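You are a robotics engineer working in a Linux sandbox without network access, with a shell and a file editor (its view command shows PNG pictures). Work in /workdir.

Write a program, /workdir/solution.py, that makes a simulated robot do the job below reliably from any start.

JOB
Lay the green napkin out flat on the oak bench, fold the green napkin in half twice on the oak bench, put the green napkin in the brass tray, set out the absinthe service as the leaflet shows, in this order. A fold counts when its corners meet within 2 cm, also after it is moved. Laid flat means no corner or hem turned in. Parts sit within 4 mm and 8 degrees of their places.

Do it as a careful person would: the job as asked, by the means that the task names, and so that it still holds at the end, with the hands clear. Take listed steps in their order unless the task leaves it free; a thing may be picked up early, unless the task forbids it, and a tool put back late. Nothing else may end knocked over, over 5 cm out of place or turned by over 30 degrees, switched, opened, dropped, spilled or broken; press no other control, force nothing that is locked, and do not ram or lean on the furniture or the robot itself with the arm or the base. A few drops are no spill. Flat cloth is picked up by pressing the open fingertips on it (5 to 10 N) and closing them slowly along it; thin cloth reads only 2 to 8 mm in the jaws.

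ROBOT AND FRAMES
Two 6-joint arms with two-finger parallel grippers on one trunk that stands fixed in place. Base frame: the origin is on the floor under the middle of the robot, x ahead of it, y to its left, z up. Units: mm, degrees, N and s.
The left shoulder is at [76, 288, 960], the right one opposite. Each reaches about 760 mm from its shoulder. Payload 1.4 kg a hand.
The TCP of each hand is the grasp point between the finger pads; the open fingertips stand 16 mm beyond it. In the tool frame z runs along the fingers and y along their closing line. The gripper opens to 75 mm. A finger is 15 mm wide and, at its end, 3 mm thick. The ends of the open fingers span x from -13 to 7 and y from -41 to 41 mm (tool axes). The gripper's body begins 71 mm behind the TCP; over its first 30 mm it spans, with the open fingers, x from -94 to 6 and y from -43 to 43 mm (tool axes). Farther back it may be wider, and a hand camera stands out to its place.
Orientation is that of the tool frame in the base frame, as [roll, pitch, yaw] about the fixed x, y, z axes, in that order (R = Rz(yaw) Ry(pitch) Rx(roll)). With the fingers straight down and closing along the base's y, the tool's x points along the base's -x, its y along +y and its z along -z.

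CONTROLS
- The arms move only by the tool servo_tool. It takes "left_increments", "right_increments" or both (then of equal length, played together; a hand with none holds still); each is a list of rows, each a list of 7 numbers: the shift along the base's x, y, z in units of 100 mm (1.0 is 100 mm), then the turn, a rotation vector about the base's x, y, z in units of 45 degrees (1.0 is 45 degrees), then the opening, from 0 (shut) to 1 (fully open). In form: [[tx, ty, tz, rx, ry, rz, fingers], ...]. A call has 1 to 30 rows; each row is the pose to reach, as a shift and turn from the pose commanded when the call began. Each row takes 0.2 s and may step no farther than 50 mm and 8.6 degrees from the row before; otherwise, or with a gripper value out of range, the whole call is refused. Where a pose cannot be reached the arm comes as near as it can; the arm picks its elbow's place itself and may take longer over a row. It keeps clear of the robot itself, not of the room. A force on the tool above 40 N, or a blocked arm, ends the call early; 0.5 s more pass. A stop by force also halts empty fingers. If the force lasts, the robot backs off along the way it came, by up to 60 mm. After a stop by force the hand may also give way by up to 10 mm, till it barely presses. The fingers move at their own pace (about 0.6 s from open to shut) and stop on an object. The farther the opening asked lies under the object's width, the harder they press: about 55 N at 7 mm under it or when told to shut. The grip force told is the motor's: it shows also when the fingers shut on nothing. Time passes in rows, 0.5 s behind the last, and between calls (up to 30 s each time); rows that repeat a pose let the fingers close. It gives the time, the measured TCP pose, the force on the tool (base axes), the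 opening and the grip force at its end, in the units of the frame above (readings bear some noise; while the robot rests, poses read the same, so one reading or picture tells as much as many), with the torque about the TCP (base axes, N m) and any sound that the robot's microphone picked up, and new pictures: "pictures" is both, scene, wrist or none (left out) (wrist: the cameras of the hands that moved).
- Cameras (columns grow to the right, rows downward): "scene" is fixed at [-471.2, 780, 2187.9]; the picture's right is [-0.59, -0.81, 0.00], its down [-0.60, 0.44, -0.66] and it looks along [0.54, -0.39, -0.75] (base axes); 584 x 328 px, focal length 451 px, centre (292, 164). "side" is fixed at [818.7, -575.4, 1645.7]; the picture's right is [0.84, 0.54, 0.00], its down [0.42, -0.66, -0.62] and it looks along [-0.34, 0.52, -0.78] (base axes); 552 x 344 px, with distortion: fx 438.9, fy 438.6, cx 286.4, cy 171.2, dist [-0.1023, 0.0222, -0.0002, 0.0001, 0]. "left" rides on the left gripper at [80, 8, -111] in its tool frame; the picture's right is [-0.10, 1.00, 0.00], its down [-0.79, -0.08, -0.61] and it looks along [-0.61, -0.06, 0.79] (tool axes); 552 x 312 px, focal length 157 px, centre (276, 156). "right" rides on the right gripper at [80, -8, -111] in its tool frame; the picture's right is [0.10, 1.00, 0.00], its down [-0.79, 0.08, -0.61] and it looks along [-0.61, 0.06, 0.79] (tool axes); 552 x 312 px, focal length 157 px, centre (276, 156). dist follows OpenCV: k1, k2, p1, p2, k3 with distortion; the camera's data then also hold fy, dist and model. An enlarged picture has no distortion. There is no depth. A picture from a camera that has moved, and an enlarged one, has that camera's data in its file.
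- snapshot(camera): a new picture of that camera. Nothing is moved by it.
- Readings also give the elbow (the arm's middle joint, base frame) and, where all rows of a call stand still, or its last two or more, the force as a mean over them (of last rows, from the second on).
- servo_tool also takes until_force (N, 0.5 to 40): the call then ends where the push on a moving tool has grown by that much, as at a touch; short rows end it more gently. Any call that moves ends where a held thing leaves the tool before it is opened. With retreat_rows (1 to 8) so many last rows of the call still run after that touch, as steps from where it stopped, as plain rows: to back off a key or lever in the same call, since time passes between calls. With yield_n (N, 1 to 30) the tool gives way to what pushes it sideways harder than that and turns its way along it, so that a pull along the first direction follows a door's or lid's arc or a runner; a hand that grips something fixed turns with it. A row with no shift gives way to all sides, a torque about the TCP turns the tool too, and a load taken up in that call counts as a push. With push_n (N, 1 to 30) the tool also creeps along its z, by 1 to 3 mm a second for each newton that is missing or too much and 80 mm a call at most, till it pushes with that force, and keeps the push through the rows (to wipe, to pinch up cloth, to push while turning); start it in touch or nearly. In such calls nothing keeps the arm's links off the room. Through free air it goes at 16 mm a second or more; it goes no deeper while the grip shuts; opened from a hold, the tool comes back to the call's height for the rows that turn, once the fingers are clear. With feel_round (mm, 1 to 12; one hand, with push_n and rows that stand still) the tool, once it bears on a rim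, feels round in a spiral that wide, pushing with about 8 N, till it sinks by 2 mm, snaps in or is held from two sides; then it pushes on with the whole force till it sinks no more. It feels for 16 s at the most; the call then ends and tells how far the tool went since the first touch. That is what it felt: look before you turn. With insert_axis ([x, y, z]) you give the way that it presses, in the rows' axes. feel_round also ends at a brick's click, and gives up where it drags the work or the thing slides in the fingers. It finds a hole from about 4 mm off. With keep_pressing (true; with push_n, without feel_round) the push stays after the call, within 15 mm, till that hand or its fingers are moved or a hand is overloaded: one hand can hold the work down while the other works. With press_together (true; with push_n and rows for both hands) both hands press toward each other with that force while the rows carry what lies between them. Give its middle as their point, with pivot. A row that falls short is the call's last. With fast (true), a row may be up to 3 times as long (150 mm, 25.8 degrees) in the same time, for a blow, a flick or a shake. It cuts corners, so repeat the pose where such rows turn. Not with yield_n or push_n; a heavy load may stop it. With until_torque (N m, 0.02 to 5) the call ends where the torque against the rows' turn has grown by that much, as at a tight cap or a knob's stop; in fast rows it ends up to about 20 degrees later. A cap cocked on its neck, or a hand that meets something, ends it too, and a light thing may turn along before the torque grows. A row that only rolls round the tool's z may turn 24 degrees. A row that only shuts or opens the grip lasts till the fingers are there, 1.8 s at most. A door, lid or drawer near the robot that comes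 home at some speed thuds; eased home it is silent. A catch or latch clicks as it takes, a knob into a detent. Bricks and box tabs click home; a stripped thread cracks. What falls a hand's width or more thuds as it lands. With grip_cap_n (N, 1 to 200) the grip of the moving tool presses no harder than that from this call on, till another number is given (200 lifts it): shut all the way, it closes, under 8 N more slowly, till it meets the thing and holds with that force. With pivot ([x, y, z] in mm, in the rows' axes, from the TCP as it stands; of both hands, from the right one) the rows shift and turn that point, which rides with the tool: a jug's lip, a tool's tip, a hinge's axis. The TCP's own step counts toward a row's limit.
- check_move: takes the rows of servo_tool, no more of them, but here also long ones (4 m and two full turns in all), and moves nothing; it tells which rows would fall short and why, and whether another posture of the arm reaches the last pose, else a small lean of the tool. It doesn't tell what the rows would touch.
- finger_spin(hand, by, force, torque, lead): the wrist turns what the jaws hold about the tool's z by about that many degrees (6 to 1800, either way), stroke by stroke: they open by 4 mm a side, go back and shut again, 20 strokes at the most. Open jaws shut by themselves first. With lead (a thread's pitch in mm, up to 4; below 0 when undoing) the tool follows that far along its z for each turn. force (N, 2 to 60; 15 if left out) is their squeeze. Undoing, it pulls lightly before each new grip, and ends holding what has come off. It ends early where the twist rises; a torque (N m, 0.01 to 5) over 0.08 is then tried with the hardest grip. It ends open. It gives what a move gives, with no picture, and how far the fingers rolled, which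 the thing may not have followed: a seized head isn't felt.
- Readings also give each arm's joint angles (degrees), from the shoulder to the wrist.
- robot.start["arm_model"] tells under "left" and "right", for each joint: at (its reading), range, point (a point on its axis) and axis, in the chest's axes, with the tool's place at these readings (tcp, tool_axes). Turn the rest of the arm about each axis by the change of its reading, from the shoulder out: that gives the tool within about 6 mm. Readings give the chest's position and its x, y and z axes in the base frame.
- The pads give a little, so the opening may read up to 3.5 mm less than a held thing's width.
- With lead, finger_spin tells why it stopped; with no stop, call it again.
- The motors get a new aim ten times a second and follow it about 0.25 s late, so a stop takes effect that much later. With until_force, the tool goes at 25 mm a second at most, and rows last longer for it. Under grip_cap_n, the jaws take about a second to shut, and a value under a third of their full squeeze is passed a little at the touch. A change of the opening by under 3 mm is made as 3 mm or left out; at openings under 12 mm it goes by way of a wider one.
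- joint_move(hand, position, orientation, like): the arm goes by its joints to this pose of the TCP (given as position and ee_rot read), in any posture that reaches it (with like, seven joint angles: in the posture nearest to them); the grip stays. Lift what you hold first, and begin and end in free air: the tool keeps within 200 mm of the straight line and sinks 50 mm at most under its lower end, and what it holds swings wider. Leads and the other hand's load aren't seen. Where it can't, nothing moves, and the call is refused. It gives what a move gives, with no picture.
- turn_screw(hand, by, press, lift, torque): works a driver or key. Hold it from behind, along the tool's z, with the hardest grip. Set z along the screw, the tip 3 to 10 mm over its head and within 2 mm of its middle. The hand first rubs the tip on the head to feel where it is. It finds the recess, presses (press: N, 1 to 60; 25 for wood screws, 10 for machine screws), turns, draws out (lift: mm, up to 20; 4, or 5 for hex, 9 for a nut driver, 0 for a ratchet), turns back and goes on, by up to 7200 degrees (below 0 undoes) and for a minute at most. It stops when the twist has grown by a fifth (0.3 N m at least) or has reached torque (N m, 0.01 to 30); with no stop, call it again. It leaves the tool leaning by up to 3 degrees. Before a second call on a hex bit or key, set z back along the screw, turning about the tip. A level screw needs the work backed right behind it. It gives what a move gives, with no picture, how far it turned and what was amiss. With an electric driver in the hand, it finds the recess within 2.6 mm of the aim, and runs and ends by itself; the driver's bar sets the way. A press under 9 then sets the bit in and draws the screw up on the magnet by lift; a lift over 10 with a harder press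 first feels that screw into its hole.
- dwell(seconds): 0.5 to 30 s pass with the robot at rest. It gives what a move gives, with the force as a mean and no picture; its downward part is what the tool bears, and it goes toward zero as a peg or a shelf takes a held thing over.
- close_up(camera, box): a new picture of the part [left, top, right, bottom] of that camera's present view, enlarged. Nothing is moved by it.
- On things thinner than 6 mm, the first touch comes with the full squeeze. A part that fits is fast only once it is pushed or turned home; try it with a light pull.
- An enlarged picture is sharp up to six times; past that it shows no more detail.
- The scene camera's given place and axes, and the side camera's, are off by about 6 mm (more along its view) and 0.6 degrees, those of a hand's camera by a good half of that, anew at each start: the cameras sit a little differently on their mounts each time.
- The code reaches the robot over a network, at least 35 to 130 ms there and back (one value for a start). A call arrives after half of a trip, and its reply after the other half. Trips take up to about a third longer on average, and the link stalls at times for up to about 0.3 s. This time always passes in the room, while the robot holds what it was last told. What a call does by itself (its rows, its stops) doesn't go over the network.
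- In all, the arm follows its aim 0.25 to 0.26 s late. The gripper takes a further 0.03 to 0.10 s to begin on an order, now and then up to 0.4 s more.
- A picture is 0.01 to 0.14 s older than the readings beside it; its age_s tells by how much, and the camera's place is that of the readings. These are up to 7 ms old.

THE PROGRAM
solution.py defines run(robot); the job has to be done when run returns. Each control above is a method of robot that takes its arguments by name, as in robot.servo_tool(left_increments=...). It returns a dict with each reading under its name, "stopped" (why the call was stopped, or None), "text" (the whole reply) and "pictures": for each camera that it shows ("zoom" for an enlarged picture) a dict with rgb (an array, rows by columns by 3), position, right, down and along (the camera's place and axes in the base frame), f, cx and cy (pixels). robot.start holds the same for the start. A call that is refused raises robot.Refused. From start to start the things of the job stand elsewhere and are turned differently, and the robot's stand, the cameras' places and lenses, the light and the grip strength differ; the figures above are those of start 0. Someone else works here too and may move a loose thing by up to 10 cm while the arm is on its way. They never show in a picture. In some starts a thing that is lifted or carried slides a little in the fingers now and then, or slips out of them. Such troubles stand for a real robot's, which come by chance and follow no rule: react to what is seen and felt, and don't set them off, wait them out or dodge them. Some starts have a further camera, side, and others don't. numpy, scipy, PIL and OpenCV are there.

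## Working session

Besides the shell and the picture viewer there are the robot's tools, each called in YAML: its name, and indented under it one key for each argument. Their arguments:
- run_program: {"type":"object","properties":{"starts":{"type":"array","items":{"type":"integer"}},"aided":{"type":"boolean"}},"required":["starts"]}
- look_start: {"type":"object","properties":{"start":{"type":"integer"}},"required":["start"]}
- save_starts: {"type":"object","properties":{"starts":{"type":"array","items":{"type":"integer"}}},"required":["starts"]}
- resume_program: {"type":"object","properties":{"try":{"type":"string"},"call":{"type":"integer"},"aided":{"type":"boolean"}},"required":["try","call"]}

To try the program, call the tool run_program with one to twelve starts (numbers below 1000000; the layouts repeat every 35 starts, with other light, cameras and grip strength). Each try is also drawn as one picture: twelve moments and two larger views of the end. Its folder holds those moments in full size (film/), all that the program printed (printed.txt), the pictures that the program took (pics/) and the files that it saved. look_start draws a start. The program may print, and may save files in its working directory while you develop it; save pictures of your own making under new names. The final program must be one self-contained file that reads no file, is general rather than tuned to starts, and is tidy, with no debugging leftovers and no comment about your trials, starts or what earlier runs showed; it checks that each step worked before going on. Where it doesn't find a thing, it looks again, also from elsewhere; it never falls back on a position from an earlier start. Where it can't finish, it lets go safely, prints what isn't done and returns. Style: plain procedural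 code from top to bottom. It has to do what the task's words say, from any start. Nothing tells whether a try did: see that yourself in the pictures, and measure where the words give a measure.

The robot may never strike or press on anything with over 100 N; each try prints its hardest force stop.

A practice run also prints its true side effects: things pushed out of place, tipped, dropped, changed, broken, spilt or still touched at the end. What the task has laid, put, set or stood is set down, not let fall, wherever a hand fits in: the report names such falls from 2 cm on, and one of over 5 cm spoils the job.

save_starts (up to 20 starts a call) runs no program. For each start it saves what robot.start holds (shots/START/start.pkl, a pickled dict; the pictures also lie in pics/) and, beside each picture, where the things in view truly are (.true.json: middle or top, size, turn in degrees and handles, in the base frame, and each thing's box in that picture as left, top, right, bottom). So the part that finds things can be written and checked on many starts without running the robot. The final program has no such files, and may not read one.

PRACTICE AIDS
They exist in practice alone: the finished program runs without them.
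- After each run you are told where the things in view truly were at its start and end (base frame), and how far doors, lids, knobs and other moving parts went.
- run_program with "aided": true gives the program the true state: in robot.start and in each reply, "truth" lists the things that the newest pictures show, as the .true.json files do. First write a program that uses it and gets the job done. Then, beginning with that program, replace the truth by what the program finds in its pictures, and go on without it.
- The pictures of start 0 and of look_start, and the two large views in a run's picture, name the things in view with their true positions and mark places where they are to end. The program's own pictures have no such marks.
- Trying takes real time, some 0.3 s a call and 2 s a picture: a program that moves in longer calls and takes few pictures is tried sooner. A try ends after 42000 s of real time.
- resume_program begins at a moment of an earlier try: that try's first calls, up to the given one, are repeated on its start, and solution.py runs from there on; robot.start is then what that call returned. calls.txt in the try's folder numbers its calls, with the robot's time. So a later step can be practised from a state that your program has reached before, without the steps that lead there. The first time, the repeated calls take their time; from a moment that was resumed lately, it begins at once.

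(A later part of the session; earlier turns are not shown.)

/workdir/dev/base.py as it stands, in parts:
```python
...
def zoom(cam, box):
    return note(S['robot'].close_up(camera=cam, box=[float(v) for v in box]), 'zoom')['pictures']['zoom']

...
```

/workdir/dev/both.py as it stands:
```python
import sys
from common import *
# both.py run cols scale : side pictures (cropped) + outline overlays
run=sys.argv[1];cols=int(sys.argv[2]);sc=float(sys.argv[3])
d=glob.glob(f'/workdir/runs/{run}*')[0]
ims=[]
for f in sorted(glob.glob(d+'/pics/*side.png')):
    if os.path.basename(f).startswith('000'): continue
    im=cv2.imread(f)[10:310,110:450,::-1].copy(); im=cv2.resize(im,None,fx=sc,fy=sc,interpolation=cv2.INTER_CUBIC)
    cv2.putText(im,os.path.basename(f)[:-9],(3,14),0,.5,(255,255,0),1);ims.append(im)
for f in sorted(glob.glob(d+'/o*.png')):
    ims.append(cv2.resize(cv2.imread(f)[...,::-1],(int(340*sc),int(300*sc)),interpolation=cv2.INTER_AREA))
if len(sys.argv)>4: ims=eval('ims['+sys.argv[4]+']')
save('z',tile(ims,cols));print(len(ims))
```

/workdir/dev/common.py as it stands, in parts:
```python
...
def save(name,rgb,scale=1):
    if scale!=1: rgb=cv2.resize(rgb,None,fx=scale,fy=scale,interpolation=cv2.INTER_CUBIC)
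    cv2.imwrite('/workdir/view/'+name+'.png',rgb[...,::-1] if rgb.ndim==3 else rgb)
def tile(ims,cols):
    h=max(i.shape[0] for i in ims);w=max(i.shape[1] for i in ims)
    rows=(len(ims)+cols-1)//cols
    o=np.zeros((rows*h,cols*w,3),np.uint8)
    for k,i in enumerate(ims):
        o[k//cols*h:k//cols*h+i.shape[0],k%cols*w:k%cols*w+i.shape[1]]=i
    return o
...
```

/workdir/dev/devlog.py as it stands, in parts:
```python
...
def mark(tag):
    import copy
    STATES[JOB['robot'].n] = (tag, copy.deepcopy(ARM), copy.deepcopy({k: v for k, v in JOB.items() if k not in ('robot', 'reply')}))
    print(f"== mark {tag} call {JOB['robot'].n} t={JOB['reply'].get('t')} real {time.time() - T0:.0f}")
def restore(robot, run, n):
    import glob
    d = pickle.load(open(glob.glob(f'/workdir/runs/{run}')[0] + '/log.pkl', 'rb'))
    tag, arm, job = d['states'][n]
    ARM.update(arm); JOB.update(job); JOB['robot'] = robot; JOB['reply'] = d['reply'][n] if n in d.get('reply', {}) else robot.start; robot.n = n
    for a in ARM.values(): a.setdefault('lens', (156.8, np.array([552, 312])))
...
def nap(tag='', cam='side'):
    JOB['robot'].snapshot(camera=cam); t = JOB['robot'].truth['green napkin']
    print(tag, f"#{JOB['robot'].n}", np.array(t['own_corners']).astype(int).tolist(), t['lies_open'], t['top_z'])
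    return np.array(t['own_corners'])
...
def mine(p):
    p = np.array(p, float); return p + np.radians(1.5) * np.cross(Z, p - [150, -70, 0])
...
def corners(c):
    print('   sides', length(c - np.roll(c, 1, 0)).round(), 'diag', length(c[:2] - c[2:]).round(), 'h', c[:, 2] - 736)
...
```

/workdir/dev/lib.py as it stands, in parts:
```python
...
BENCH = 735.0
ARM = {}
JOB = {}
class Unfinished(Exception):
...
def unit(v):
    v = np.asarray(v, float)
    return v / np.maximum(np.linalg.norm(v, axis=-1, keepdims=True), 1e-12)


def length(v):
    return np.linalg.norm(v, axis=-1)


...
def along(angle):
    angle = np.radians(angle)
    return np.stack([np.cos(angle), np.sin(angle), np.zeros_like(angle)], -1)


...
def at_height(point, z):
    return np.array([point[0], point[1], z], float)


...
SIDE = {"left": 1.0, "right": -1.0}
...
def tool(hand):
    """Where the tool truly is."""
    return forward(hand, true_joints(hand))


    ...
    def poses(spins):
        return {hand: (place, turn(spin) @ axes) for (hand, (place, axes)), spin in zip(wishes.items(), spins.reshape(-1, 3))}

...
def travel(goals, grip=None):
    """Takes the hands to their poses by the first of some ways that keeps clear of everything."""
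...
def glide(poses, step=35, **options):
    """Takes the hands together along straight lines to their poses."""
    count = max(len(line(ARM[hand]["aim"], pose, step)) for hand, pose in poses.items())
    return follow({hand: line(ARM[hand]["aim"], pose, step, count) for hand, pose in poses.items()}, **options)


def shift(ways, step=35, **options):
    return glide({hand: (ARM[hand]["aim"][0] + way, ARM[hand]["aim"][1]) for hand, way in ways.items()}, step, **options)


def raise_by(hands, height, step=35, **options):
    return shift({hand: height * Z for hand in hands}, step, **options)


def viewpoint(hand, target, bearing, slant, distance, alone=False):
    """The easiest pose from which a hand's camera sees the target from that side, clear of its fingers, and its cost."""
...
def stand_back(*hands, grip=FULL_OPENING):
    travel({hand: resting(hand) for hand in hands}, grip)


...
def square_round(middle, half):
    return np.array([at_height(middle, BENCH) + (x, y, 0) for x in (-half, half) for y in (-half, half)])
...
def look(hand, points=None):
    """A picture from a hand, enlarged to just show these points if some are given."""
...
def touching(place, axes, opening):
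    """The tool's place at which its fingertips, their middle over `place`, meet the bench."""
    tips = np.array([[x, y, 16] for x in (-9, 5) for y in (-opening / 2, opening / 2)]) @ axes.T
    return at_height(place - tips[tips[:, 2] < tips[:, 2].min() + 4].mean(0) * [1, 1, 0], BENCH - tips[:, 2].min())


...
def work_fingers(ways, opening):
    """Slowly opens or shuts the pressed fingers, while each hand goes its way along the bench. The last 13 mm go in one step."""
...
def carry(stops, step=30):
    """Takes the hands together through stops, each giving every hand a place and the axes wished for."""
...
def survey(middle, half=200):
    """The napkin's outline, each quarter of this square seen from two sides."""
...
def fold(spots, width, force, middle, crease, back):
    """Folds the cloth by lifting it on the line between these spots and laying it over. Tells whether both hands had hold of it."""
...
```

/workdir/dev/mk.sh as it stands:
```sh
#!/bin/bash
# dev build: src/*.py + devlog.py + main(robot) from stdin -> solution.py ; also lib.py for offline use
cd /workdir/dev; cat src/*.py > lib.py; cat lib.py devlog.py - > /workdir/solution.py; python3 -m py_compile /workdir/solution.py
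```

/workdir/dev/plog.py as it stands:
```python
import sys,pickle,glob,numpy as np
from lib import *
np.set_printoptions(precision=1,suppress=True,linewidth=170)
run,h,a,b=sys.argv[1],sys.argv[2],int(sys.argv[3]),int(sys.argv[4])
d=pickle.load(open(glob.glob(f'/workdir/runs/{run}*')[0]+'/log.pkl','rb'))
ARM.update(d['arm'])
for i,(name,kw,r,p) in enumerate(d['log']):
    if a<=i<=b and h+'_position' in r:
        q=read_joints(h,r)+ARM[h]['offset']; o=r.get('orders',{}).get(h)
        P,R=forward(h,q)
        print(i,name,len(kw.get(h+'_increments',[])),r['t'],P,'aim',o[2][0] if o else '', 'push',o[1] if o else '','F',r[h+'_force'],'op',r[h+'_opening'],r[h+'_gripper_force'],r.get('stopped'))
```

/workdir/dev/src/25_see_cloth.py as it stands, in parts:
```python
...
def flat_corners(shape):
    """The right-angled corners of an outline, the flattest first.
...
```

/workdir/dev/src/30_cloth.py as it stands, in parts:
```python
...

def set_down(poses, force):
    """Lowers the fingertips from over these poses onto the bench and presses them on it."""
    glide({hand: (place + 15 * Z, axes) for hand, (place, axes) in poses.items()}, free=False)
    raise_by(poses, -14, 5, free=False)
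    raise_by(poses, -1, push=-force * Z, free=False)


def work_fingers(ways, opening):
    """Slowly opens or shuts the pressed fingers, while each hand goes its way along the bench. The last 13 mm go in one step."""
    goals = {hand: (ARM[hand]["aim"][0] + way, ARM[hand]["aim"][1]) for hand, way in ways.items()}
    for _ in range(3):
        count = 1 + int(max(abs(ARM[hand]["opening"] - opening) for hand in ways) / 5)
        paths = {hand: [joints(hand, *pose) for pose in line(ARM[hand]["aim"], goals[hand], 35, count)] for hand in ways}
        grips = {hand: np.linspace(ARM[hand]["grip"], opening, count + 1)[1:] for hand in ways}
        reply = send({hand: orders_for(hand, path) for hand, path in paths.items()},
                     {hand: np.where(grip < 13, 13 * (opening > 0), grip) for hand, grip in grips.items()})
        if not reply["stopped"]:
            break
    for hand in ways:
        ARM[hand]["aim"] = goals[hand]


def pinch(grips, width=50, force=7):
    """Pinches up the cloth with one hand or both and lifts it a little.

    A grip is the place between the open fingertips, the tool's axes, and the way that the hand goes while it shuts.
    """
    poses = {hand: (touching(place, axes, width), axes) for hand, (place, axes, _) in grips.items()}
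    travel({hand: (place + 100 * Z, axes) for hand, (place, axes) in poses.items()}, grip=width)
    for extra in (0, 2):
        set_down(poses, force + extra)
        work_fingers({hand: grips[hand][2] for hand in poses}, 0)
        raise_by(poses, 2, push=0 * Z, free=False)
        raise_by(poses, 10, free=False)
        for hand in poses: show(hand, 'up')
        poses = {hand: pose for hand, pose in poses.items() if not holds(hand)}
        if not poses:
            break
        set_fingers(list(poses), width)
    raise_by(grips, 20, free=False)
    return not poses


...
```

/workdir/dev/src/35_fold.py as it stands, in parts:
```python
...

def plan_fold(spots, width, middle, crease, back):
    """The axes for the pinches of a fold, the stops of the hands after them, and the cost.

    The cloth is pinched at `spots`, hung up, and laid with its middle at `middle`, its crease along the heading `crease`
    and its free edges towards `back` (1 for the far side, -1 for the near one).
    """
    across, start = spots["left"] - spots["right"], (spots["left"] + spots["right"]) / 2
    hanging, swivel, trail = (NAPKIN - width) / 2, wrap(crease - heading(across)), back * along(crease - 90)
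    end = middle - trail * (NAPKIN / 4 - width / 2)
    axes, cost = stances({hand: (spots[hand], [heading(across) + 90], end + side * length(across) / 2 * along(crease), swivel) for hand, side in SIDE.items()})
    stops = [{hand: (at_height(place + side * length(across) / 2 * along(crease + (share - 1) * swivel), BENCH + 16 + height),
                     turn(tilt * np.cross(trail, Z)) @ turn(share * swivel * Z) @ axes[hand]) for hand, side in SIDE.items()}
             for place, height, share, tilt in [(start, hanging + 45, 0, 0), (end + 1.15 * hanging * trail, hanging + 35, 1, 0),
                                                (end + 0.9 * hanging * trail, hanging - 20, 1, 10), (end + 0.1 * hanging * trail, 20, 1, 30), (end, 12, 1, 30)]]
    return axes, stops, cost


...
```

resume_program:
  try: "048_start0"
  call: 166
  aided: true

```text
start 0: the program ran to its end; ended at 578 s after 78 calls; force stops 0; side effects: none; picture: runs/049_start0/film.png
truly, at the start (base frame, mm): green napkin middle [499.0, 104.0, 758.0], its own corners [[436.0, 115.0, 736.0], [488.0, -4.0, 736.0], [492.0, 109.0, 806.0], [510.0, 226.0, 736.0]], 18% lying open; oak bench top [587.0, 220.0, 735.0], turned -90.0 degrees; linen tray top [439.0, 413.0, 739.0], turned -93.0 degrees; walnut serving plank middle [515.0, -259.0, 766.0], turned -91.0 degrees; reservoir glass middle [247.0, -173.0, 789.0], turned 176.0 degrees; small carafe middle [411.0, -188.0, 800.0], turned -63.0 degrees; absinthe miniature middle [394.0, -285.0, 784.0], turned -148.0 degrees; dripper bowl middle [282.0, -248.0, 756.0], turned -173.0 degrees; absinthe sugar cube middle [304.0, -149.0, 752.0], turned -151.0 degrees; carafe stopper middle [294.0, -391.0, 759.0], turned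 71.0 degrees; stirrer middle [369.0, -371.0, 803.0], turned -91.0 degrees; absinthe board middle [401.0, -258.0, 753.0], turned -91.0 degrees; brass tray middle [439.0, 413.0, 746.0], turned -93.0 degrees
truly, at the end (base frame, mm): green napkin middle [406.0, 110.0, 739.0], its own corners [[244.0, 295.0, 737.0], [256.0, -77.0, 736.0], [546.0, -78.0, 738.0], [567.0, 291.0, 736.0]], 82% lying open; oak bench top [587.0, 220.0, 735.0], turned -90.0 degrees; linen tray top [399.0, 484.0, 739.0], turned -95.0 degrees; walnut serving plank middle [515.0, -259.0, 766.0], turned -91.0 degrees; reservoir glass middle [247.0, -174.0, 789.0], turned 176.0 degrees; small carafe middle [412.0, -192.0, 800.0], turned -64.0 degrees; absinthe miniature middle [394.0, -285.0, 784.0], turned -148.0 degrees; dripper bowl middle [282.0, -249.0, 756.0], turned -173.0 degrees; absinthe sugar cube middle [304.0, -149.0, 752.0], turned -151.0 degrees; carafe stopper middle [294.0, -391.0, 759.0], turned 71.0 degrees; stirrer middle [369.0, -372.0, 803.0], turned -91.0 degrees; absinthe board middle [401.0, -258.0, 753.0], turned -91.0 degrees; brass tray middle [399.0, 484.0, 746.0], turned -95.0 degrees; small wooden bin middle [753.0, -331.0, 772.0], turned -85.0 degrees
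3 0 7 left 38 slip [ 3. -0.] hand 0 F 5; right 38 slip [2. 1.] hand -0 F 6; left 19 slip [ 1. -0.] hand -0 F 6; right 18 slip [2. 0.] hand 0 F 7;
7 0 7 left 41 slip [10.  8.] hand 2 F 10; right 39 slip [7. 3.] hand -1 F 9; left 19 slip [16. 16.] hand 1 F 8; right 21 slip [6. 2.] hand -0 F 10;
!! call 201 stopped in row 3 (left hand): the held thing left the tool; the commanded pose is now the measured one []
14 0 7 left 39 slip [ 8. 11.] hand -0 F 19; right 39 slip [8. 3.] hand -1 F 17; left 21 slip [13.  4.] hand -0 F 5; right 21 slip [ 8. -0.] hand 1 F 5;
7 0 25 left 39 slip [8. 8.] hand 1 F 11; right 38 slip [10. 10.] hand 0 F 10; left 19 slip [ 9. 20.] hand 1 F 10; right 19 slip [15. 10.] hand 1 F 11;
7 20 7 left 38 slip [10.  6.] hand 2 F 10; right 40 slip [8. 8.] hand 0 F 13; left 19 slip [ 9. 14.] hand 5 F 9; right 20 slip [25. 18.] hand 0 F 13;
   travel 1 -2
!! call 238 stopped in row 3 (left hand): the held thing left the tool; the commanded pose is now the measured one []
25 0 7 left 39 slip [14.  5.] hand 3 F 8; right 38 slip [4. 3.] hand 3 F 6; left 18 slip [19. 18.] hand 4 F 6; right 18 slip [4. 2.] hand 3 F 5;
```

```bash
cd /workdir/dev; cat > m_tmp.py <<'E'
def main(robot):
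    restore(robot, '048_start0', 166); cs = JOB['cs']
    c = np.array([(210,291,736),(221,-80,736),(592,-53,736),(575,307,736.)])
    c = np.array([min((k['tip'] for k in cs), key=lambda t: length(t - p)) for p in c])
    u = unit(c[0] + c[3] - c[1] - c[2]); spots = {'left': (c[0] + c[3]) / 2 - 15 * u, 'right': (c[1] + c[2]) / 2 + 15 * u}
    mid = np.array([420, 115, 736.])
    assert fold(spots, 50, 2.5, mid, 138, 1)
    corners(nap('strip')); JOB['shape'] = survey(mid, 220); mark('strip')
E
./mk.sh < m_tmp.py
```

```text
(no output)
```

resume_program:
  try: "048_start0"
  call: 166
  aided: true

```text
start 0: the program ran to its end; ended at 497 s after 37 calls; force stops 0; side effects: none; picture: runs/050_start0/film.png
truly, at the start (base frame, mm): green napkin middle [499.0, 104.0, 758.0], its own corners [[436.0, 115.0, 736.0], [488.0, -4.0, 736.0], [492.0, 109.0, 806.0], [510.0, 226.0, 736.0]], 18% lying open; oak bench top [587.0, 220.0, 735.0], turned -90.0 degrees; linen tray top [439.0, 413.0, 739.0], turned -93.0 degrees; walnut serving plank middle [515.0, -259.0, 766.0], turned -91.0 degrees; reservoir glass middle [247.0, -173.0, 789.0], turned 176.0 degrees; small carafe middle [411.0, -188.0, 800.0], turned -63.0 degrees; absinthe miniature middle [394.0, -285.0, 784.0], turned -148.0 degrees; dripper bowl middle [282.0, -248.0, 756.0], turned -173.0 degrees; absinthe sugar cube middle [304.0, -149.0, 752.0], turned -151.0 degrees; carafe stopper middle [294.0, -391.0, 759.0], turned 71.0 degrees; stirrer middle [369.0, -371.0, 803.0], turned -91.0 degrees; absinthe board middle [401.0, -258.0, 753.0], turned -91.0 degrees; brass tray middle [439.0, 413.0, 746.0], turned -93.0 degrees
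truly, at the end (base frame, mm): green napkin middle [434.0, 119.0, 737.0], its own corners [[358.0, 314.0, 736.0], [629.0, 57.0, 737.0], [628.0, 46.0, 737.0], [364.0, 310.0, 736.0]], 51% lying open; oak bench top [587.0, 220.0, 735.0], turned -90.0 degrees; linen tray top [399.0, 484.0, 739.0], turned -95.0 degrees; walnut serving plank middle [515.0, -259.0, 766.0], turned -91.0 degrees; reservoir glass middle [247.0, -173.0, 789.0], turned 176.0 degrees; small carafe middle [411.0, -188.0, 800.0], turned -63.0 degrees; absinthe miniature middle [394.0, -285.0, 784.0], turned -148.0 degrees; dripper bowl middle [282.0, -248.0, 756.0], turned -173.0 degrees; absinthe sugar cube middle [304.0, -149.0, 752.0], turned -151.0 degrees; carafe stopper middle [294.0, -391.0, 759.0], turned 71.0 degrees; stirrer middle [369.0, -371.0, 803.0], turned -91.0 degrees; absinthe board middle [401.0, -258.0, 753.0], turned -91.0 degrees; small wooden bin middle [753.0, -331.0, 772.0], turned -85.0 degrees; brass tray middle [399.0, 484.0, 746.0], turned -95.0 degrees
   fold 6 left lean 0 body->-180 cam->92 q=[ 10.  35. 117.  29.  90. -78.] right lean 6 body->92 cam->-88 q=[ 42.  58.  73.  53.  95. -50.]
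up #173 t=419.3 left p=[393.  284.6 763.6] miss=[ 0.2 -1.6  0.6] r=0.4 F=[-0.2, 0.7, -1.4] open=1.8 gf=55.2
up #173 t=419.3 right p=[404.4 -53.5 760.3] miss=[-1.2 -1.9 -3.6] r=0.5 F=[0.0, 0.2, -1.2] open=2.0 gf=55.9
   carry cost 7.0
hang #176 [[364, 313, 756], [645, 68, 763], [655, 68, 776], [373, 309, 758]] 0.11 945.0
== mark hang call 176 t=428.0 real 76
   carry cost 2.8
down #178 [[358, 314, 736], [629, 57, 737], [628, 45, 738], [364, 310, 736]] 0.5 765.0
== mark down call 178 t=432.8 real 96
strip #182 [[358, 314, 736], [629, 57, 737], [628, 46, 737], [364, 310, 736]] 0.51 749.0
   sides [  7. 373.  11. 373.] diag [380. 366.] h [0. 1. 1. 0.]
== mark strip call 203 t=496.6 real 154
```

```bash
cd /workdir/dev; python3 plog.py 050 right 3 6 | cut -c1-160; python3 plog.py 050 left 3 6 | cut -c1-160; python3 both.py 050 4 1
```

```text
3 servo_tool 8 409.6 [408.8 -50.6 757.5] aim [405.6 -51.6 752.9] push [0. 0. 0.] F [0.5, 0.1, 1.8] op 50.2 0.0 None
4 servo_tool 6 411.4 [407.7 -50.  756.9] aim [405.6 -51.6 751.9] push [-0.  -0.  -2.5] F [-0.6, -0.9, 2.6] op 50.2 0.0 None
5 servo_tool 14 415.8 [407.3 -51.8 756.9] aim [405.6 -51.6 751.9] push [-0.  -0.  -2.5] F [-1.9, -1.2, 3.5] op 2.0 54.8 None
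6 servo_tool 6 417.6 [407.8 -50.7 758.1] aim [405.6 -51.6 753.9] push [0. 0. 0.] F [0.7, 1.6, 1.4] op 2.0 54.9 None
3 servo_tool 8 409.6 [394.9 287.  754.1] aim [392.8 286.1 752. ] push [0. 0. 0.] F [-0.7, 0.9, 1.3] op 50.2 0.0 None
4 servo_tool 6 411.4 [394.7 287.2 752.8] aim [392.8 286.1 751. ] push [-0.  -0.  -2.5] F [-0.8, -0.7, 4.3] op 50.2 0.0 None
5 servo_tool 14 415.8 [397.  286.1 752.8] aim [392.8 286.1 751. ] push [-0.  -0.  -2.5] F [-1.3, -0.8, 4.7] op 1.8 55.0 None
6 servo_tool 6 417.6 [393.9 285.5 754.5] aim [392.8 286.1 753. ] push [0. 0. 0.] F [1.4, -1.0, -1.3] op 1.8 55.0 None
4
```

View /workdir/view/z.png

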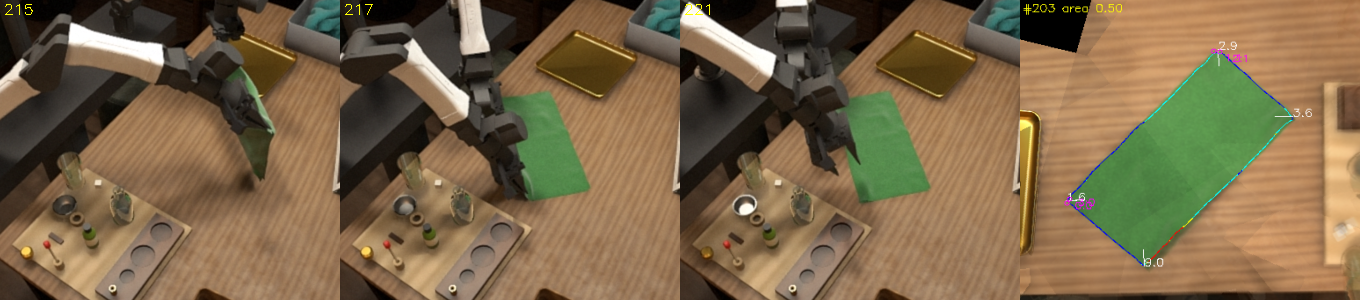

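```bash
cd /workdir/dev
python3 - <<'E'
s=open('src/25_see_cloth.py').read()
s+='''

def four_corners(shape):
    """The corners of an outline that is nearly a rectangle, counter-clockwise."""
    box = cv2.boxPoints(cv2.minAreaRect(shape[0][:, :2].astype(np.float32)))
    tips = [corner["tip"] for corner in flat_corners(shape)]
    corners = np.array([at_height(point, BENCH + 1) for point in (box if cv2.contourArea(box, True) > 0 else box[::-1])])
    return np.array([min([tip for tip in tips if length(tip - corner) < 35] or [corner], key=lambda tip: length(tip - corner)) for corner in corners])
'''
open('src/25_see_cloth.py','w').write(s)
s=open('src/30_cloth.py').read()
old=s[s.index('def set_down'):s.index('def work_fingers')]
new='''def set_down(poses, force):
    """Lowers the fingertips from over these poses onto the bench, anew where they land aside, and presses them on it."""
    aims, astray = {hand: place for hand, (place, _) in poses.items()}, list(poses)
    for _ in range(3):
        glide({hand: (aims[hand] + 15 * Z, poses[hand][1]) for hand in astray}, free=False)
        raise_by(astray, -12, 5, free=False)
        misses = {hand: (tool(hand)[0] - poses[hand][0]) * [1, 1, 0] for hand in astray}
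        print('   land', misses)
        astray = [hand for hand, miss in misses.items() if abs(miss @ poses[hand][1][:, 1]) > 1.2]
        if not astray:
            break
        for hand in astray:
            aims[hand] = aims[hand] - 0.7 * misses[hand]
    raise_by(poses, -3, push=-force * Z, free=False)


'''
s=s.replace(old,new)
s=s.replace("def pinch(grips, width=50, force=7):","def pinch(grips, width=50, force=2.5):")
open('src/30_cloth.py','w').write(s)
s=open('src/35_fold.py').read()
s=s.replace('''def plan_fold(''','''def crease_ends(corners, crease, inside):
    """The spots for both hands, a little inside the middles of the two edges that a crease of about this heading joins."""
    middles = (corners + np.roll(corners, 1, 0)) / 2
    first = np.argmax((middles - corners.mean(0)) @ along(crease) / length(middles - corners.mean(0)))
    way = unit(middles[first] - middles[first - 2])
    return {"left": middles[first] - inside * way, "right": middles[first - 2] + inside * way}


def plan_fold(''')
open('src/35_fold.py','w').write(s)
E
cat > m_tmp.py <<'E'
def main(robot):
    restore(robot, '050_start0', 203)
    c = four_corners(JOB['shape']); print(c)
    mid = np.array([400, 75, 736.])
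    assert fold(crease_ends(c, 48, 16), 70, 3.5, mid, 80, 1)
    corners(nap('quarter')); JOB['shape'] = survey(mid, 130); mark('quarter')
E
./mk.sh < m_tmp.py
```

```text
(no output)
```

resume_program:
  try: "050_start0"
  call: 203
  aided: true

```text
start 0: the program ran to its end; ended at 568 s after 27 calls; force stops 0; side effects: none; picture: runs/051_start0/film.png
truly, at the start (base frame, mm): green napkin middle [499.0, 104.0, 758.0], its own corners [[436.0, 115.0, 736.0], [488.0, -4.0, 736.0], [492.0, 109.0, 806.0], [510.0, 226.0, 736.0]], 18% lying open; oak bench top [587.0, 220.0, 735.0], turned -90.0 degrees; linen tray top [439.0, 413.0, 739.0], turned -93.0 degrees; walnut serving plank middle [515.0, -259.0, 766.0], turned -91.0 degrees; reservoir glass middle [247.0, -173.0, 789.0], turned 176.0 degrees; small carafe middle [411.0, -188.0, 800.0], turned -63.0 degrees; absinthe miniature middle [394.0, -285.0, 784.0], turned -148.0 degrees; dripper bowl middle [282.0, -248.0, 756.0], turned -173.0 degrees; absinthe sugar cube middle [304.0, -149.0, 752.0], turned -151.0 degrees; carafe stopper middle [294.0, -391.0, 759.0], turned 71.0 degrees; stirrer middle [369.0, -371.0, 803.0], turned -91.0 degrees; absinthe board middle [401.0, -258.0, 753.0], turned -91.0 degrees; brass tray middle [439.0, 413.0, 746.0], turned -93.0 degrees
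truly, at the end (base frame, mm): green napkin middle [418.0, 67.0, 740.0], its own corners [[493.0, 121.0, 736.0], [518.0, 145.0, 744.0], [520.0, 144.0, 747.0], [504.0, 142.0, 738.0]], 25% lying open; oak bench top [587.0, 220.0, 735.0], turned -90.0 degrees; linen tray top [399.0, 484.0, 739.0], turned -95.0 degrees; walnut serving plank middle [515.0, -259.0, 766.0], turned -91.0 degrees; reservoir glass middle [247.0, -173.0, 789.0], turned 176.0 degrees; small carafe middle [411.0, -188.0, 800.0], turned -63.0 degrees; absinthe miniature middle [394.0, -285.0, 784.0], turned -148.0 degrees; dripper bowl middle [282.0, -248.0, 756.0], turned -173.0 degrees; absinthe sugar cube middle [304.0, -149.0, 752.0], turned -151.0 degrees; carafe stopper middle [294.0, -391.0, 759.0], turned 71.0 degrees; stirrer middle [369.0, -371.0, 803.0], turned -91.0 degrees; absinthe board middle [401.0, -258.0, 753.0], turned -91.0 degrees; brass tray middle [399.0, 484.0, 746.0], turned -95.0 degrees; small wooden bin middle [753.0, -331.0, 772.0], turned -85.0 degrees
[[232.44 187.12 736.  ]
 [506.8  -65.97 736.  ]
 [628.68  61.19 736.  ]
 [352.22 320.54 736.  ]]
   fold 18 left lean 0 body->-180 cam->47 q=[  21.   47.   92.   40.   90. -111.] right lean 36 body->-133 cam->-133 q=[ 50.  45. 104.  -4.  91.   2.]
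   land {'left': array([0.47, 0.79, 0.  ]), 'right': array([0.5 , 0.89, 0.  ])}
up #210 t=523.3 left p=[479.8 181.7 762.3] miss=[-1.1  1.1 -0.7] r=0.4 F=[0.2, 0.0, -0.9] open=2.6 gf=54.8
up #210 t=523.3 right p=[379.6  72.6 766.7] miss=[2.8 4.2 3.8] r=1.1 F=[0.5, 1.0, -1.6] open=2.4 gf=55.0
   carry cost 0.4
hang #213 [[494, 118, 736], [545, 132, 765], [551, 127, 764], [513, 137, 766]] 0.07 948.0
== mark hang call 213 t=530.2 real 308
   carry cost 1.3
down #215 [[493, 121, 736], [517, 145, 743], [519, 145, 747], [504, 142, 738]] 0.23 776.0
== mark down call 215 t=534.9 real 334
quarter #219 [[493, 121, 736], [518, 145, 744], [520, 144, 747], [504, 142, 738]] 0.25 765.0
   sides [24. 36.  4. 18.] diag [37. 16.] h [ 0.  8. 11.  2.]
== mark quarter call 230 t=567.5 real 367
```

```bash
cd /workdir/dev; python3 both.py 051 4 1
```

```text
4
```

View /workdir/view/z.png

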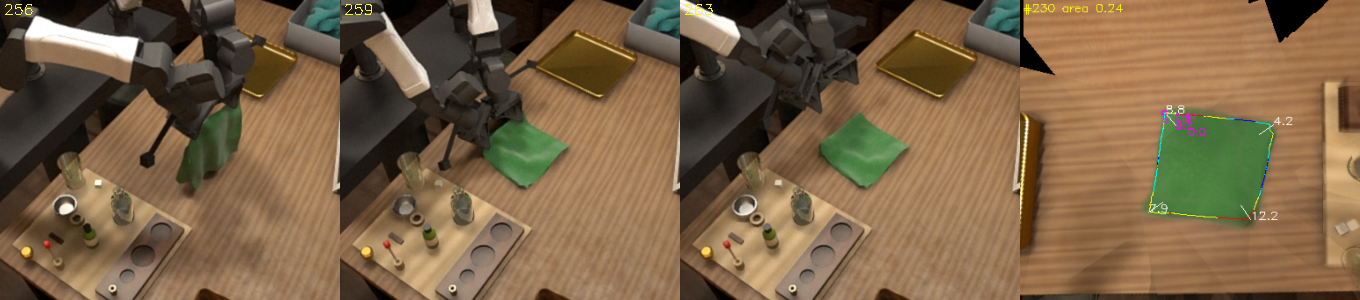

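```bash
cd /workdir
cut -c1-200 runs/041_start0/printed.txt; cut -c1-200 runs/040_start0/printed.txt; grep -n "cloth\|flex\|frict" -i start0/*.txt start0/*/*.txt 2>/dev/null | head
```

```text
pressed #202 t=362.9 left p=[454.9 225.  751.2] miss=[-2.1  0.4 -1.2] r=0.4 F=[-1.3, 0.8, 7.6] open=56.3 gf=0.1
up #206 t=369.6 left p=[434.  219.8 784.8] miss=[ 2.7 -1.   0.4] r=0.4 F=[0.0, 0.0, -0.6] open=1.8 gf=54.7
lean0 tilt3 #208 [[464, 266, 759], [479, -61, 753], [512, -67, 740], [420, 264, 736]] 0.48 782.0
pressed #215 t=386.9 left p=[458.5 132.3 751.6] miss=[0.2 0.4 0.2] r=0.3 F=[-0.7, 0.7, 10.6] open=70.0 gf=0.1
up #219 t=400.4 left p=[460.6 131.2 786.3] miss=[ 2.3 -0.6  2.9] r=0.7 F=[-1.1, -0.2, -1.2] open=2.6 gf=55.4
along hem 70 10N #221 [[497, 249, 736], [497, -17, 752], [525, -14, 739], [444, 243, 736]] 0.43 796.0
pressed #228 t=419.1 left p=[484.   49.9 752.1] miss=[ 0.6 -0.2 -0.7] r=0.1 F=[-0.8, 2.5, 11.9] open=55.4 gf=0.1
up #232 t=425.9 left p=[458.5  46.4 784.9] miss=[0.8 0.2 0.1] r=0.3 F=[-0.7, 0.0, -0.8] open=2.9 gf=54.5
lean36 tilt4 #234 [[496, 252, 736], [485, -20, 777], [504, 8, 762], [444, 244, 736]] 0.42 782.0
== mark end call 237 t=433.1 real 164
strip #205 [[462, 283, 741], [476, -67, 753], [510, -70, 741], [417, 263, 736]] 0.5 753.0
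51.532119659758486
left lean 36 body->99 cam->98 q=[ 19.  41. 107.  13.  59. -57.]
right lean 36 body->-82 cam->-82 q=[ 49.  47.  97.  11.  64. -43.]
pressed #210 t=372.4 left p=[472.1 119.8 751.1] miss=[0.2 0.7 0.2] r=0.2 F=[1.2, 3.2, 12.3] open=55.9 gf=0.0
pressed #211 t=372.4 right p=[309.7  85.4 754.1] miss=[2.3 1.7 3.2] r=0.8 F=[-2.5, -2.5, 12.6] open=55.9 gf=0.0
up #215 t=379.9 left p=[448.2 115.8 783.2] miss=[2.  0.6 0.3] r=0.2 F=[-0.2, 0.9, -0.2] open=1.8 gf=55.1
up #216 t=379.9 right p=[335.3  89.4 784. ] miss=[2.2 1.9 1.1] r=0.5 F=[-0.3, 0.4, -1.4] open=1.8 gf=54.8
pinched #218 [[473, 274, 738], [470, -59, 753], [502, -71, 743], [419, 262, 736]] 0.46 779.0
== mark pinched call 218 t=379.9 real 57
60 #220 [[471, 241, 738], [472, -27, 755], [493, -61, 745], [413, 255, 736]] 0.4 836.0
hung #223 [[491, 78, 799], [470, -2, 799], [403, -68, 736], [335, 73, 736]] 0.17 954.0
118.34131082599968
== mark hung call 223 t=385.6 real 79
half #227 [[479, 130, 736], [452, 22, 738], [402, -58, 741], [332, 73, 736]] 0.28 824.0
laid #229 [[471, 136, 736], [446, 72, 752], [365, -9, 743], [326, 119, 736]] 0.29 773.0
== mark laid call 229 t=397.9 real 114
end #233 [[471, 136, 736], [446, 71, 753], [363, -6, 745], [325, 122, 736]] 0.3 771.0
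== mark fold2 call 233 t=408.3 real 131
== mark surveyed call 239 t=416.1 real 138
```

```bash
cd /workdir/dev; cat > m_cap.py <<'E'
def main(robot):
    restore(robot, '050_start0', 203)
    def truth():
        robot.snapshot(camera='scene'); return np.array([mine(c) for c in robot.truth['green napkin']['own_corners']])
    spots = crease_ends(four_corners(JOB['shape']), 48, INSIDE); mid = np.array([400, 75, 736.])
    axes, stops, cost = plan_fold(spots, WIDTH, mid, 80, 1)
    poses = {h: (touching(spots[h], axes[h], WIDTH), axes[h]) for h in SIDE}; v = np.cross(unit(spots['left'] - spots['right']), Z)
    travel({h: (p + 100 * Z, a) for h, (p, a) in poses.items()}, grip=WIDTH); set_down(poses, FORCE); c0 = truth()
    for w in (WIDTH / 2 + 5, 0):
        work_fingers({h: 0 * Z for h in SIDE}, w); c = truth()
        print('F', FORCE, [JOB['reply'][h + '_force'][2] for h in SIDE], 'open', [ARM[h]['opening'] for h in SIDE], 'moved', ((c - c0) @ v).round(), 'hand', ((tool('left')[0] - poses['left'][0]) @ v).round(1), JOB['reply']['t'])
    raise_by(SIDE, 2, push=0 * Z, free=False); carry([{h: (p + 15 * Z, a) for h, (p, a) in stops[0].items()}], 20)
    c = truth(); print('hang', (tool('left')[0][2] - 16 - c[:, 2]).round(), [ARM[h]['opening'] for h in SIDE]); mark('hang')
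E
(echo "INSIDE, WIDTH, FORCE = 16, 70, 7"; cat m_cap.py) | ./mk.sh
```

```text
(no output)
```

resume_program:
  try: "050_start0"
  call: 203
  aided: true

```text
start 0: the program ran to its end; ended at 525 s after 12 calls; force stops 0; side effects: guest napkin is still touched; picture: runs/052_start0/film.png
truly, at the start (base frame, mm): green napkin middle [499.0, 104.0, 758.0], its own corners [[436.0, 115.0, 736.0], [488.0, -4.0, 736.0], [492.0, 109.0, 806.0], [510.0, 226.0, 736.0]], 18% lying open; oak bench top [587.0, 220.0, 735.0], turned -90.0 degrees; linen tray top [439.0, 413.0, 739.0], turned -93.0 degrees; walnut serving plank middle [515.0, -259.0, 766.0], turned -91.0 degrees; reservoir glass middle [247.0, -173.0, 789.0], turned 176.0 degrees; small carafe middle [411.0, -188.0, 800.0], turned -63.0 degrees; absinthe miniature middle [394.0, -285.0, 784.0], turned -148.0 degrees; dripper bowl middle [282.0, -248.0, 756.0], turned -173.0 degrees; absinthe sugar cube middle [304.0, -149.0, 752.0], turned -151.0 degrees; carafe stopper middle [294.0, -391.0, 759.0], turned 71.0 degrees; stirrer middle [369.0, -371.0, 803.0], turned -91.0 degrees; absinthe board middle [401.0, -258.0, 753.0], turned -91.0 degrees; brass tray middle [439.0, 413.0, 746.0], turned -93.0 degrees
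truly, at the end (base frame, mm): green napkin middle [431.0, 120.0, 869.0], its own corners [[455.0, 181.0, 757.0], [500.0, 181.0, 790.0], [511.0, 170.0, 788.0], [480.0, 194.0, 791.0]], 6% lying open; oak bench top [587.0, 220.0, 735.0], turned -90.0 degrees; linen tray top [399.0, 484.0, 739.0], turned -95.0 degrees; walnut serving plank middle [515.0, -259.0, 766.0], turned -91.0 degrees; reservoir glass middle [247.0, -173.0, 789.0], turned 176.0 degrees; small carafe middle [411.0, -188.0, 800.0], turned -63.0 degrees; absinthe miniature middle [394.0, -285.0, 784.0], turned -148.0 degrees; dripper bowl middle [282.0, -248.0, 756.0], turned -173.0 degrees; absinthe sugar cube middle [304.0, -149.0, 752.0], turned -151.0 degrees; carafe stopper middle [294.0, -391.0, 759.0], turned 71.0 degrees; stirrer middle [369.0, -371.0, 803.0], turned -91.0 degrees; absinthe board middle [401.0, -258.0, 753.0], turned -91.0 degrees; brass tray middle [399.0, 484.0, 746.0], turned -95.0 degrees; absinthe leaflet middle [847.0, 383.0, 868.0], turned -74.0 degrees
   land {'left': array([-0.48,  1.2 ,  0.  ]), 'right': array([1.2 , 0.06, 0.  ])}
F 7 [8.4, 9.4] open [40.3, 40.0] moved [ 18. -11. -12.  18.] hand 1.8 516.2
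F 7 [5.5, 10.0] open [3.1, 2.4] moved [ 26. -28. -33.  30.] hand 0.9 519.3
   carry cost 0.0
hang [187. 154. 156. 154.] [2.9, 2.4]
== mark hang call 215 t=525.1 real 94
```

```bash
cd /workdir/dev; (echo "INSIDE, WIDTH, FORCE = 12, 50, 11"; cat m_cap.py) | ./mk.sh
```

```text
(no output)
```

resume_program:
  try: "050_start0"
  call: 203
  aided: true

```text
start 0: the program ran to its end; ended at 528 s after 14 calls; force stops 0; side effects: guest napkin is still touched; picture: runs/053_start0/film.png
truly, at the start (base frame, mm): green napkin middle [499.0, 104.0, 758.0], its own corners [[436.0, 115.0, 736.0], [488.0, -4.0, 736.0], [492.0, 109.0, 806.0], [510.0, 226.0, 736.0]], 18% lying open; oak bench top [587.0, 220.0, 735.0], turned -90.0 degrees; linen tray top [439.0, 413.0, 739.0], turned -93.0 degrees; walnut serving plank middle [515.0, -259.0, 766.0], turned -91.0 degrees; reservoir glass middle [247.0, -173.0, 789.0], turned 176.0 degrees; small carafe middle [411.0, -188.0, 800.0], turned -63.0 degrees; absinthe miniature middle [394.0, -285.0, 784.0], turned -148.0 degrees; dripper bowl middle [282.0, -248.0, 756.0], turned -173.0 degrees; absinthe sugar cube middle [304.0, -149.0, 752.0], turned -151.0 degrees; carafe stopper middle [294.0, -391.0, 759.0], turned 71.0 degrees; stirrer middle [369.0, -371.0, 803.0], turned -91.0 degrees; absinthe board middle [401.0, -258.0, 753.0], turned -91.0 degrees; brass tray middle [439.0, 413.0, 746.0], turned -93.0 degrees
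truly, at the end (base frame, mm): green napkin middle [422.0, 107.0, 854.0], its own corners [[392.0, 125.0, 736.0], [456.0, 97.0, 736.0], [515.0, 167.0, 784.0], [491.0, 183.0, 786.0]], 9% lying open; oak bench top [587.0, 220.0, 735.0], turned -90.0 degrees; linen tray top [399.0, 484.0, 739.0], turned -95.0 degrees; walnut serving plank middle [515.0, -259.0, 766.0], turned -91.0 degrees; reservoir glass middle [247.0, -173.0, 789.0], turned 176.0 degrees; small carafe middle [411.0, -188.0, 800.0], turned -63.0 degrees; absinthe miniature middle [394.0, -285.0, 784.0], turned -148.0 degrees; dripper bowl middle [282.0, -248.0, 756.0], turned -173.0 degrees; absinthe sugar cube middle [304.0, -149.0, 752.0], turned -151.0 degrees; carafe stopper middle [294.0, -391.0, 759.0], turned 71.0 degrees; stirrer middle [369.0, -371.0, 803.0], turned -91.0 degrees; absinthe board middle [401.0, -258.0, 753.0], turned -91.0 degrees; brass tray middle [399.0, 484.0, 746.0], turned -95.0 degrees; absinthe leaflet middle [847.0, 383.0, 868.0], turned -74.0 degrees
   land {'left': array([0.06, 0.9 , 0.  ]), 'right': array([ 1.34, -0.49,  0.  ])}
   land {'right': array([-0.32,  0.48,  0.  ])}
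F 11 [11.7, 17.2] open [29.0, 28.8] moved [ 12.  -9. -11.  13.] hand -0.2 514.5
F 11 [12.0, 16.0] open [6.2, 2.2] moved [ 19. -15. -17.  20.] hand 1.4 521.7
   carry cost 0.0
hang [217. 217. 169. 167.] [1.8, 2.2]
== mark hang call 217 t=527.6 real 144
```

```bash
cd /workdir/dev
./mk.sh <<'E'
INSIDE, WIDTH, FORCE = 16, 70, 5
def main(robot):
    restore(robot, '050_start0', 203)
    def truth():
        p, R = tool('left'); look('left', p + np.array([[x, y, z] for x in (0, 16) for y in (-30, 30) for z in (-22, 25)]) @ R.T)
        return np.array([mine(c) for c in robot.truth['green napkin']['own_corners']])
    spots = crease_ends(four_corners(JOB['shape']), 48, INSIDE); mid = np.array([400, 75, 736.])
    axes, stops, cost = plan_fold(spots, WIDTH, mid, 80, 1)
    poses = {h: (touching(spots[h], axes[h], WIDTH), axes[h]) for h in SIDE}; v = np.cross(unit(spots['left'] - spots['right']), Z)
    travel({h: (p + 100 * Z, a) for h, (p, a) in poses.items()}, grip=WIDTH); set_down(poses, FORCE); mark('pressed')
    for w in (45, 28, 14, 0):
        work_fingers({h: 0 * Z for h in SIDE}, w); truth(); print([ARM[h]['opening'] for h in SIDE]); mark(f'w{w}')
    raise_by(SIDE, 2, push=0 * Z, free=False); truth()
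    for dz in (10, 20, 40):
        raise_by(SIDE, dz, 10, free=False); truth(); print([ARM[h]['opening'] for h in SIDE])
    carry([{h: (p + 15 * Z, a) for h, (p, a) in stops[0].items()}], 20)
    c = truth(); c = nap(); print('hang', (tool('left')[0][2] - 16 - c[:, 2]).round(), [ARM[h]['opening'] for h in SIDE]); mark('hang')
E
```

```text
(no output)
```

resume_program:
  try: "050_start0"
  call: 203
  aided: true

```text
start 0: the program ran to its end; ended at 529 s after 23 calls; force stops 0; side effects: guest napkin is still touched; picture: runs/054_start0/film.png
truly, at the start (base frame, mm): green napkin middle [499.0, 104.0, 758.0], its own corners [[436.0, 115.0, 736.0], [488.0, -4.0, 736.0], [492.0, 109.0, 806.0], [510.0, 226.0, 736.0]], 18% lying open; oak bench top [587.0, 220.0, 735.0], turned -90.0 degrees; linen tray top [439.0, 413.0, 739.0], turned -93.0 degrees; walnut serving plank middle [515.0, -259.0, 766.0], turned -91.0 degrees; reservoir glass middle [247.0, -173.0, 789.0], turned 176.0 degrees; small carafe middle [411.0, -188.0, 800.0], turned -63.0 degrees; absinthe miniature middle [394.0, -285.0, 784.0], turned -148.0 degrees; dripper bowl middle [282.0, -248.0, 756.0], turned -173.0 degrees; absinthe sugar cube middle [304.0, -149.0, 752.0], turned -151.0 degrees; carafe stopper middle [294.0, -391.0, 759.0], turned 71.0 degrees; stirrer middle [369.0, -371.0, 803.0], turned -91.0 degrees; absinthe board middle [401.0, -258.0, 753.0], turned -91.0 degrees; brass tray middle [439.0, 413.0, 746.0], turned -93.0 degrees
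truly, at the end (base frame, mm): green napkin middle [436.0, 122.0, 871.0], its own corners [[480.0, 191.0, 771.0], [502.0, 182.0, 791.0], [509.0, 175.0, 790.0], [490.0, 198.0, 797.0]], 6% lying open; oak bench top [587.0, 220.0, 735.0], turned -90.0 degrees; linen tray top [399.0, 484.0, 739.0], turned -95.0 degrees; walnut serving plank middle [515.0, -259.0, 766.0], turned -91.0 degrees; reservoir glass middle [247.0, -173.0, 789.0], turned 176.0 degrees; small carafe middle [411.0, -188.0, 800.0], turned -63.0 degrees; absinthe miniature middle [394.0, -285.0, 784.0], turned -148.0 degrees; dripper bowl middle [282.0, -248.0, 756.0], turned -173.0 degrees; absinthe sugar cube middle [304.0, -149.0, 752.0], turned -151.0 degrees; carafe stopper middle [294.0, -391.0, 759.0], turned 71.0 degrees; stirrer middle [369.0, -371.0, 803.0], turned -91.0 degrees; absinthe board middle [401.0, -258.0, 753.0], turned -91.0 degrees; brass tray middle [399.0, 484.0, 746.0], turned -95.0 degrees; absinthe leaflet middle [847.0, 383.0, 868.0], turned -74.0 degrees
   land {'left': array([-0.33,  1.39,  0.  ]), 'right': array([0.03, 0.82, 0.  ])}
== mark pressed call 207 t=508.7 real 33
[43.8, 43.6]
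== mark w45 call 209 t=511.2 real 50
[27.5, 26.8]
== mark w28 call 211 t=513.8 real 70
[12.3, 13.4]
== mark w14 call 213 t=515.6 real 84
[2.6, 2.4]
== mark w0 call 215 t=517.5 real 100
[2.6, 2.4]
[2.6, 2.4]
[2.6, 2.4]
   carry cost 0.0
 #226 [[480, 191, 771], [501, 183, 791], [511, 174, 790], [490, 198, 797]] 0.07 972.0
hang [173. 153. 154. 147.] [2.6, 2.4]
== mark hang call 226 t=528.9 real 201
```

```bash
cd /workdir/dev; cat > bright.py <<'E'
import sys
from common import *
run=sys.argv[1];cols=int(sys.argv[2]);sc=float(sys.argv[3]);sl=sys.argv[4] if len(sys.argv)>4 else ':'
fs=eval("sorted(glob.glob(f'/workdir/runs/{run}*/pics/*zoom.png'))["+sl+"]")
ims=[cv2.imread(f)[...,::-1][:,100:452] for f in fs]
ims=[cv2.resize(np.clip(255*(im/255.)**0.55,0,255).astype(np.uint8),None,fx=sc,fy=sc) for im in ims]
save('z',tile(ims,cols))
E
python3 bright.py 054 5 0.85 -9:
```

```text
(no output)
```

View /workdir/view/z.png

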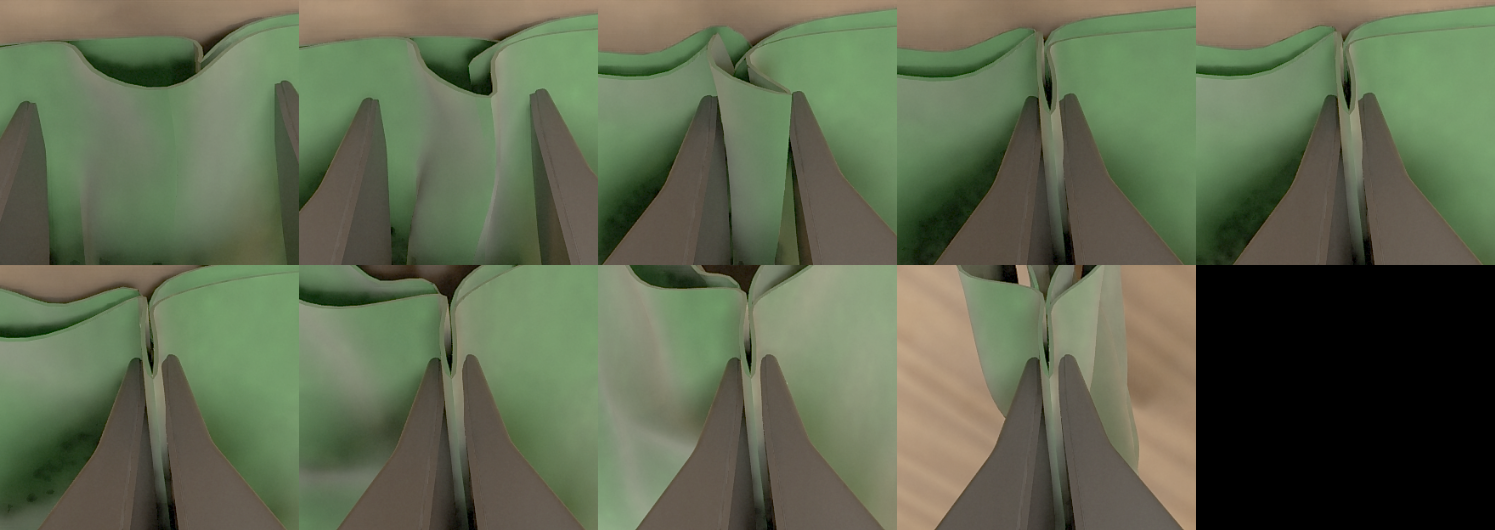

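```bash
cd /workdir/dev; ./mk.sh <<'E'
def main(robot):
    restore(robot, '054_start0', 226)
    spots = crease_ends(four_corners(JOB['shape']), 48, 16); mid = np.array([400, 75, 736.])
    axes, stops, cost = plan_fold(spots, 70, mid, 80, 1)
    stops = [{h: (p + dz * Z, a) for h, (p, a) in s.items()} for s, dz in zip(stops, (15, 12, 5, 0, 0))]
    carry(stops[1:2], 20); nap('hang'); carry(stops[2:], 15); corners(nap('down')); mark('down')
    shift({hand: 6 * Z for hand in SIDE}, grip=54, free=False); corners(nap('open'))
    shift({hand: 35 * Z - 40 * along(80 - 90) for hand in SIDE}, 12, free=False)
    raise_by(SIDE, 80); corners(nap('free')); stand_back('right')
    travel({'left': viewpoint('left', mid + [40, 40, 0], 40, 55, 260)[0]}); look('left', square_round(mid, 100))
    travel({'left': viewpoint('left', mid + [-40, 40, 0], 130, 55, 260)[0]}); look('left', square_round(mid, 100)); mark('quarter')
E
```

```text
(no output)
```

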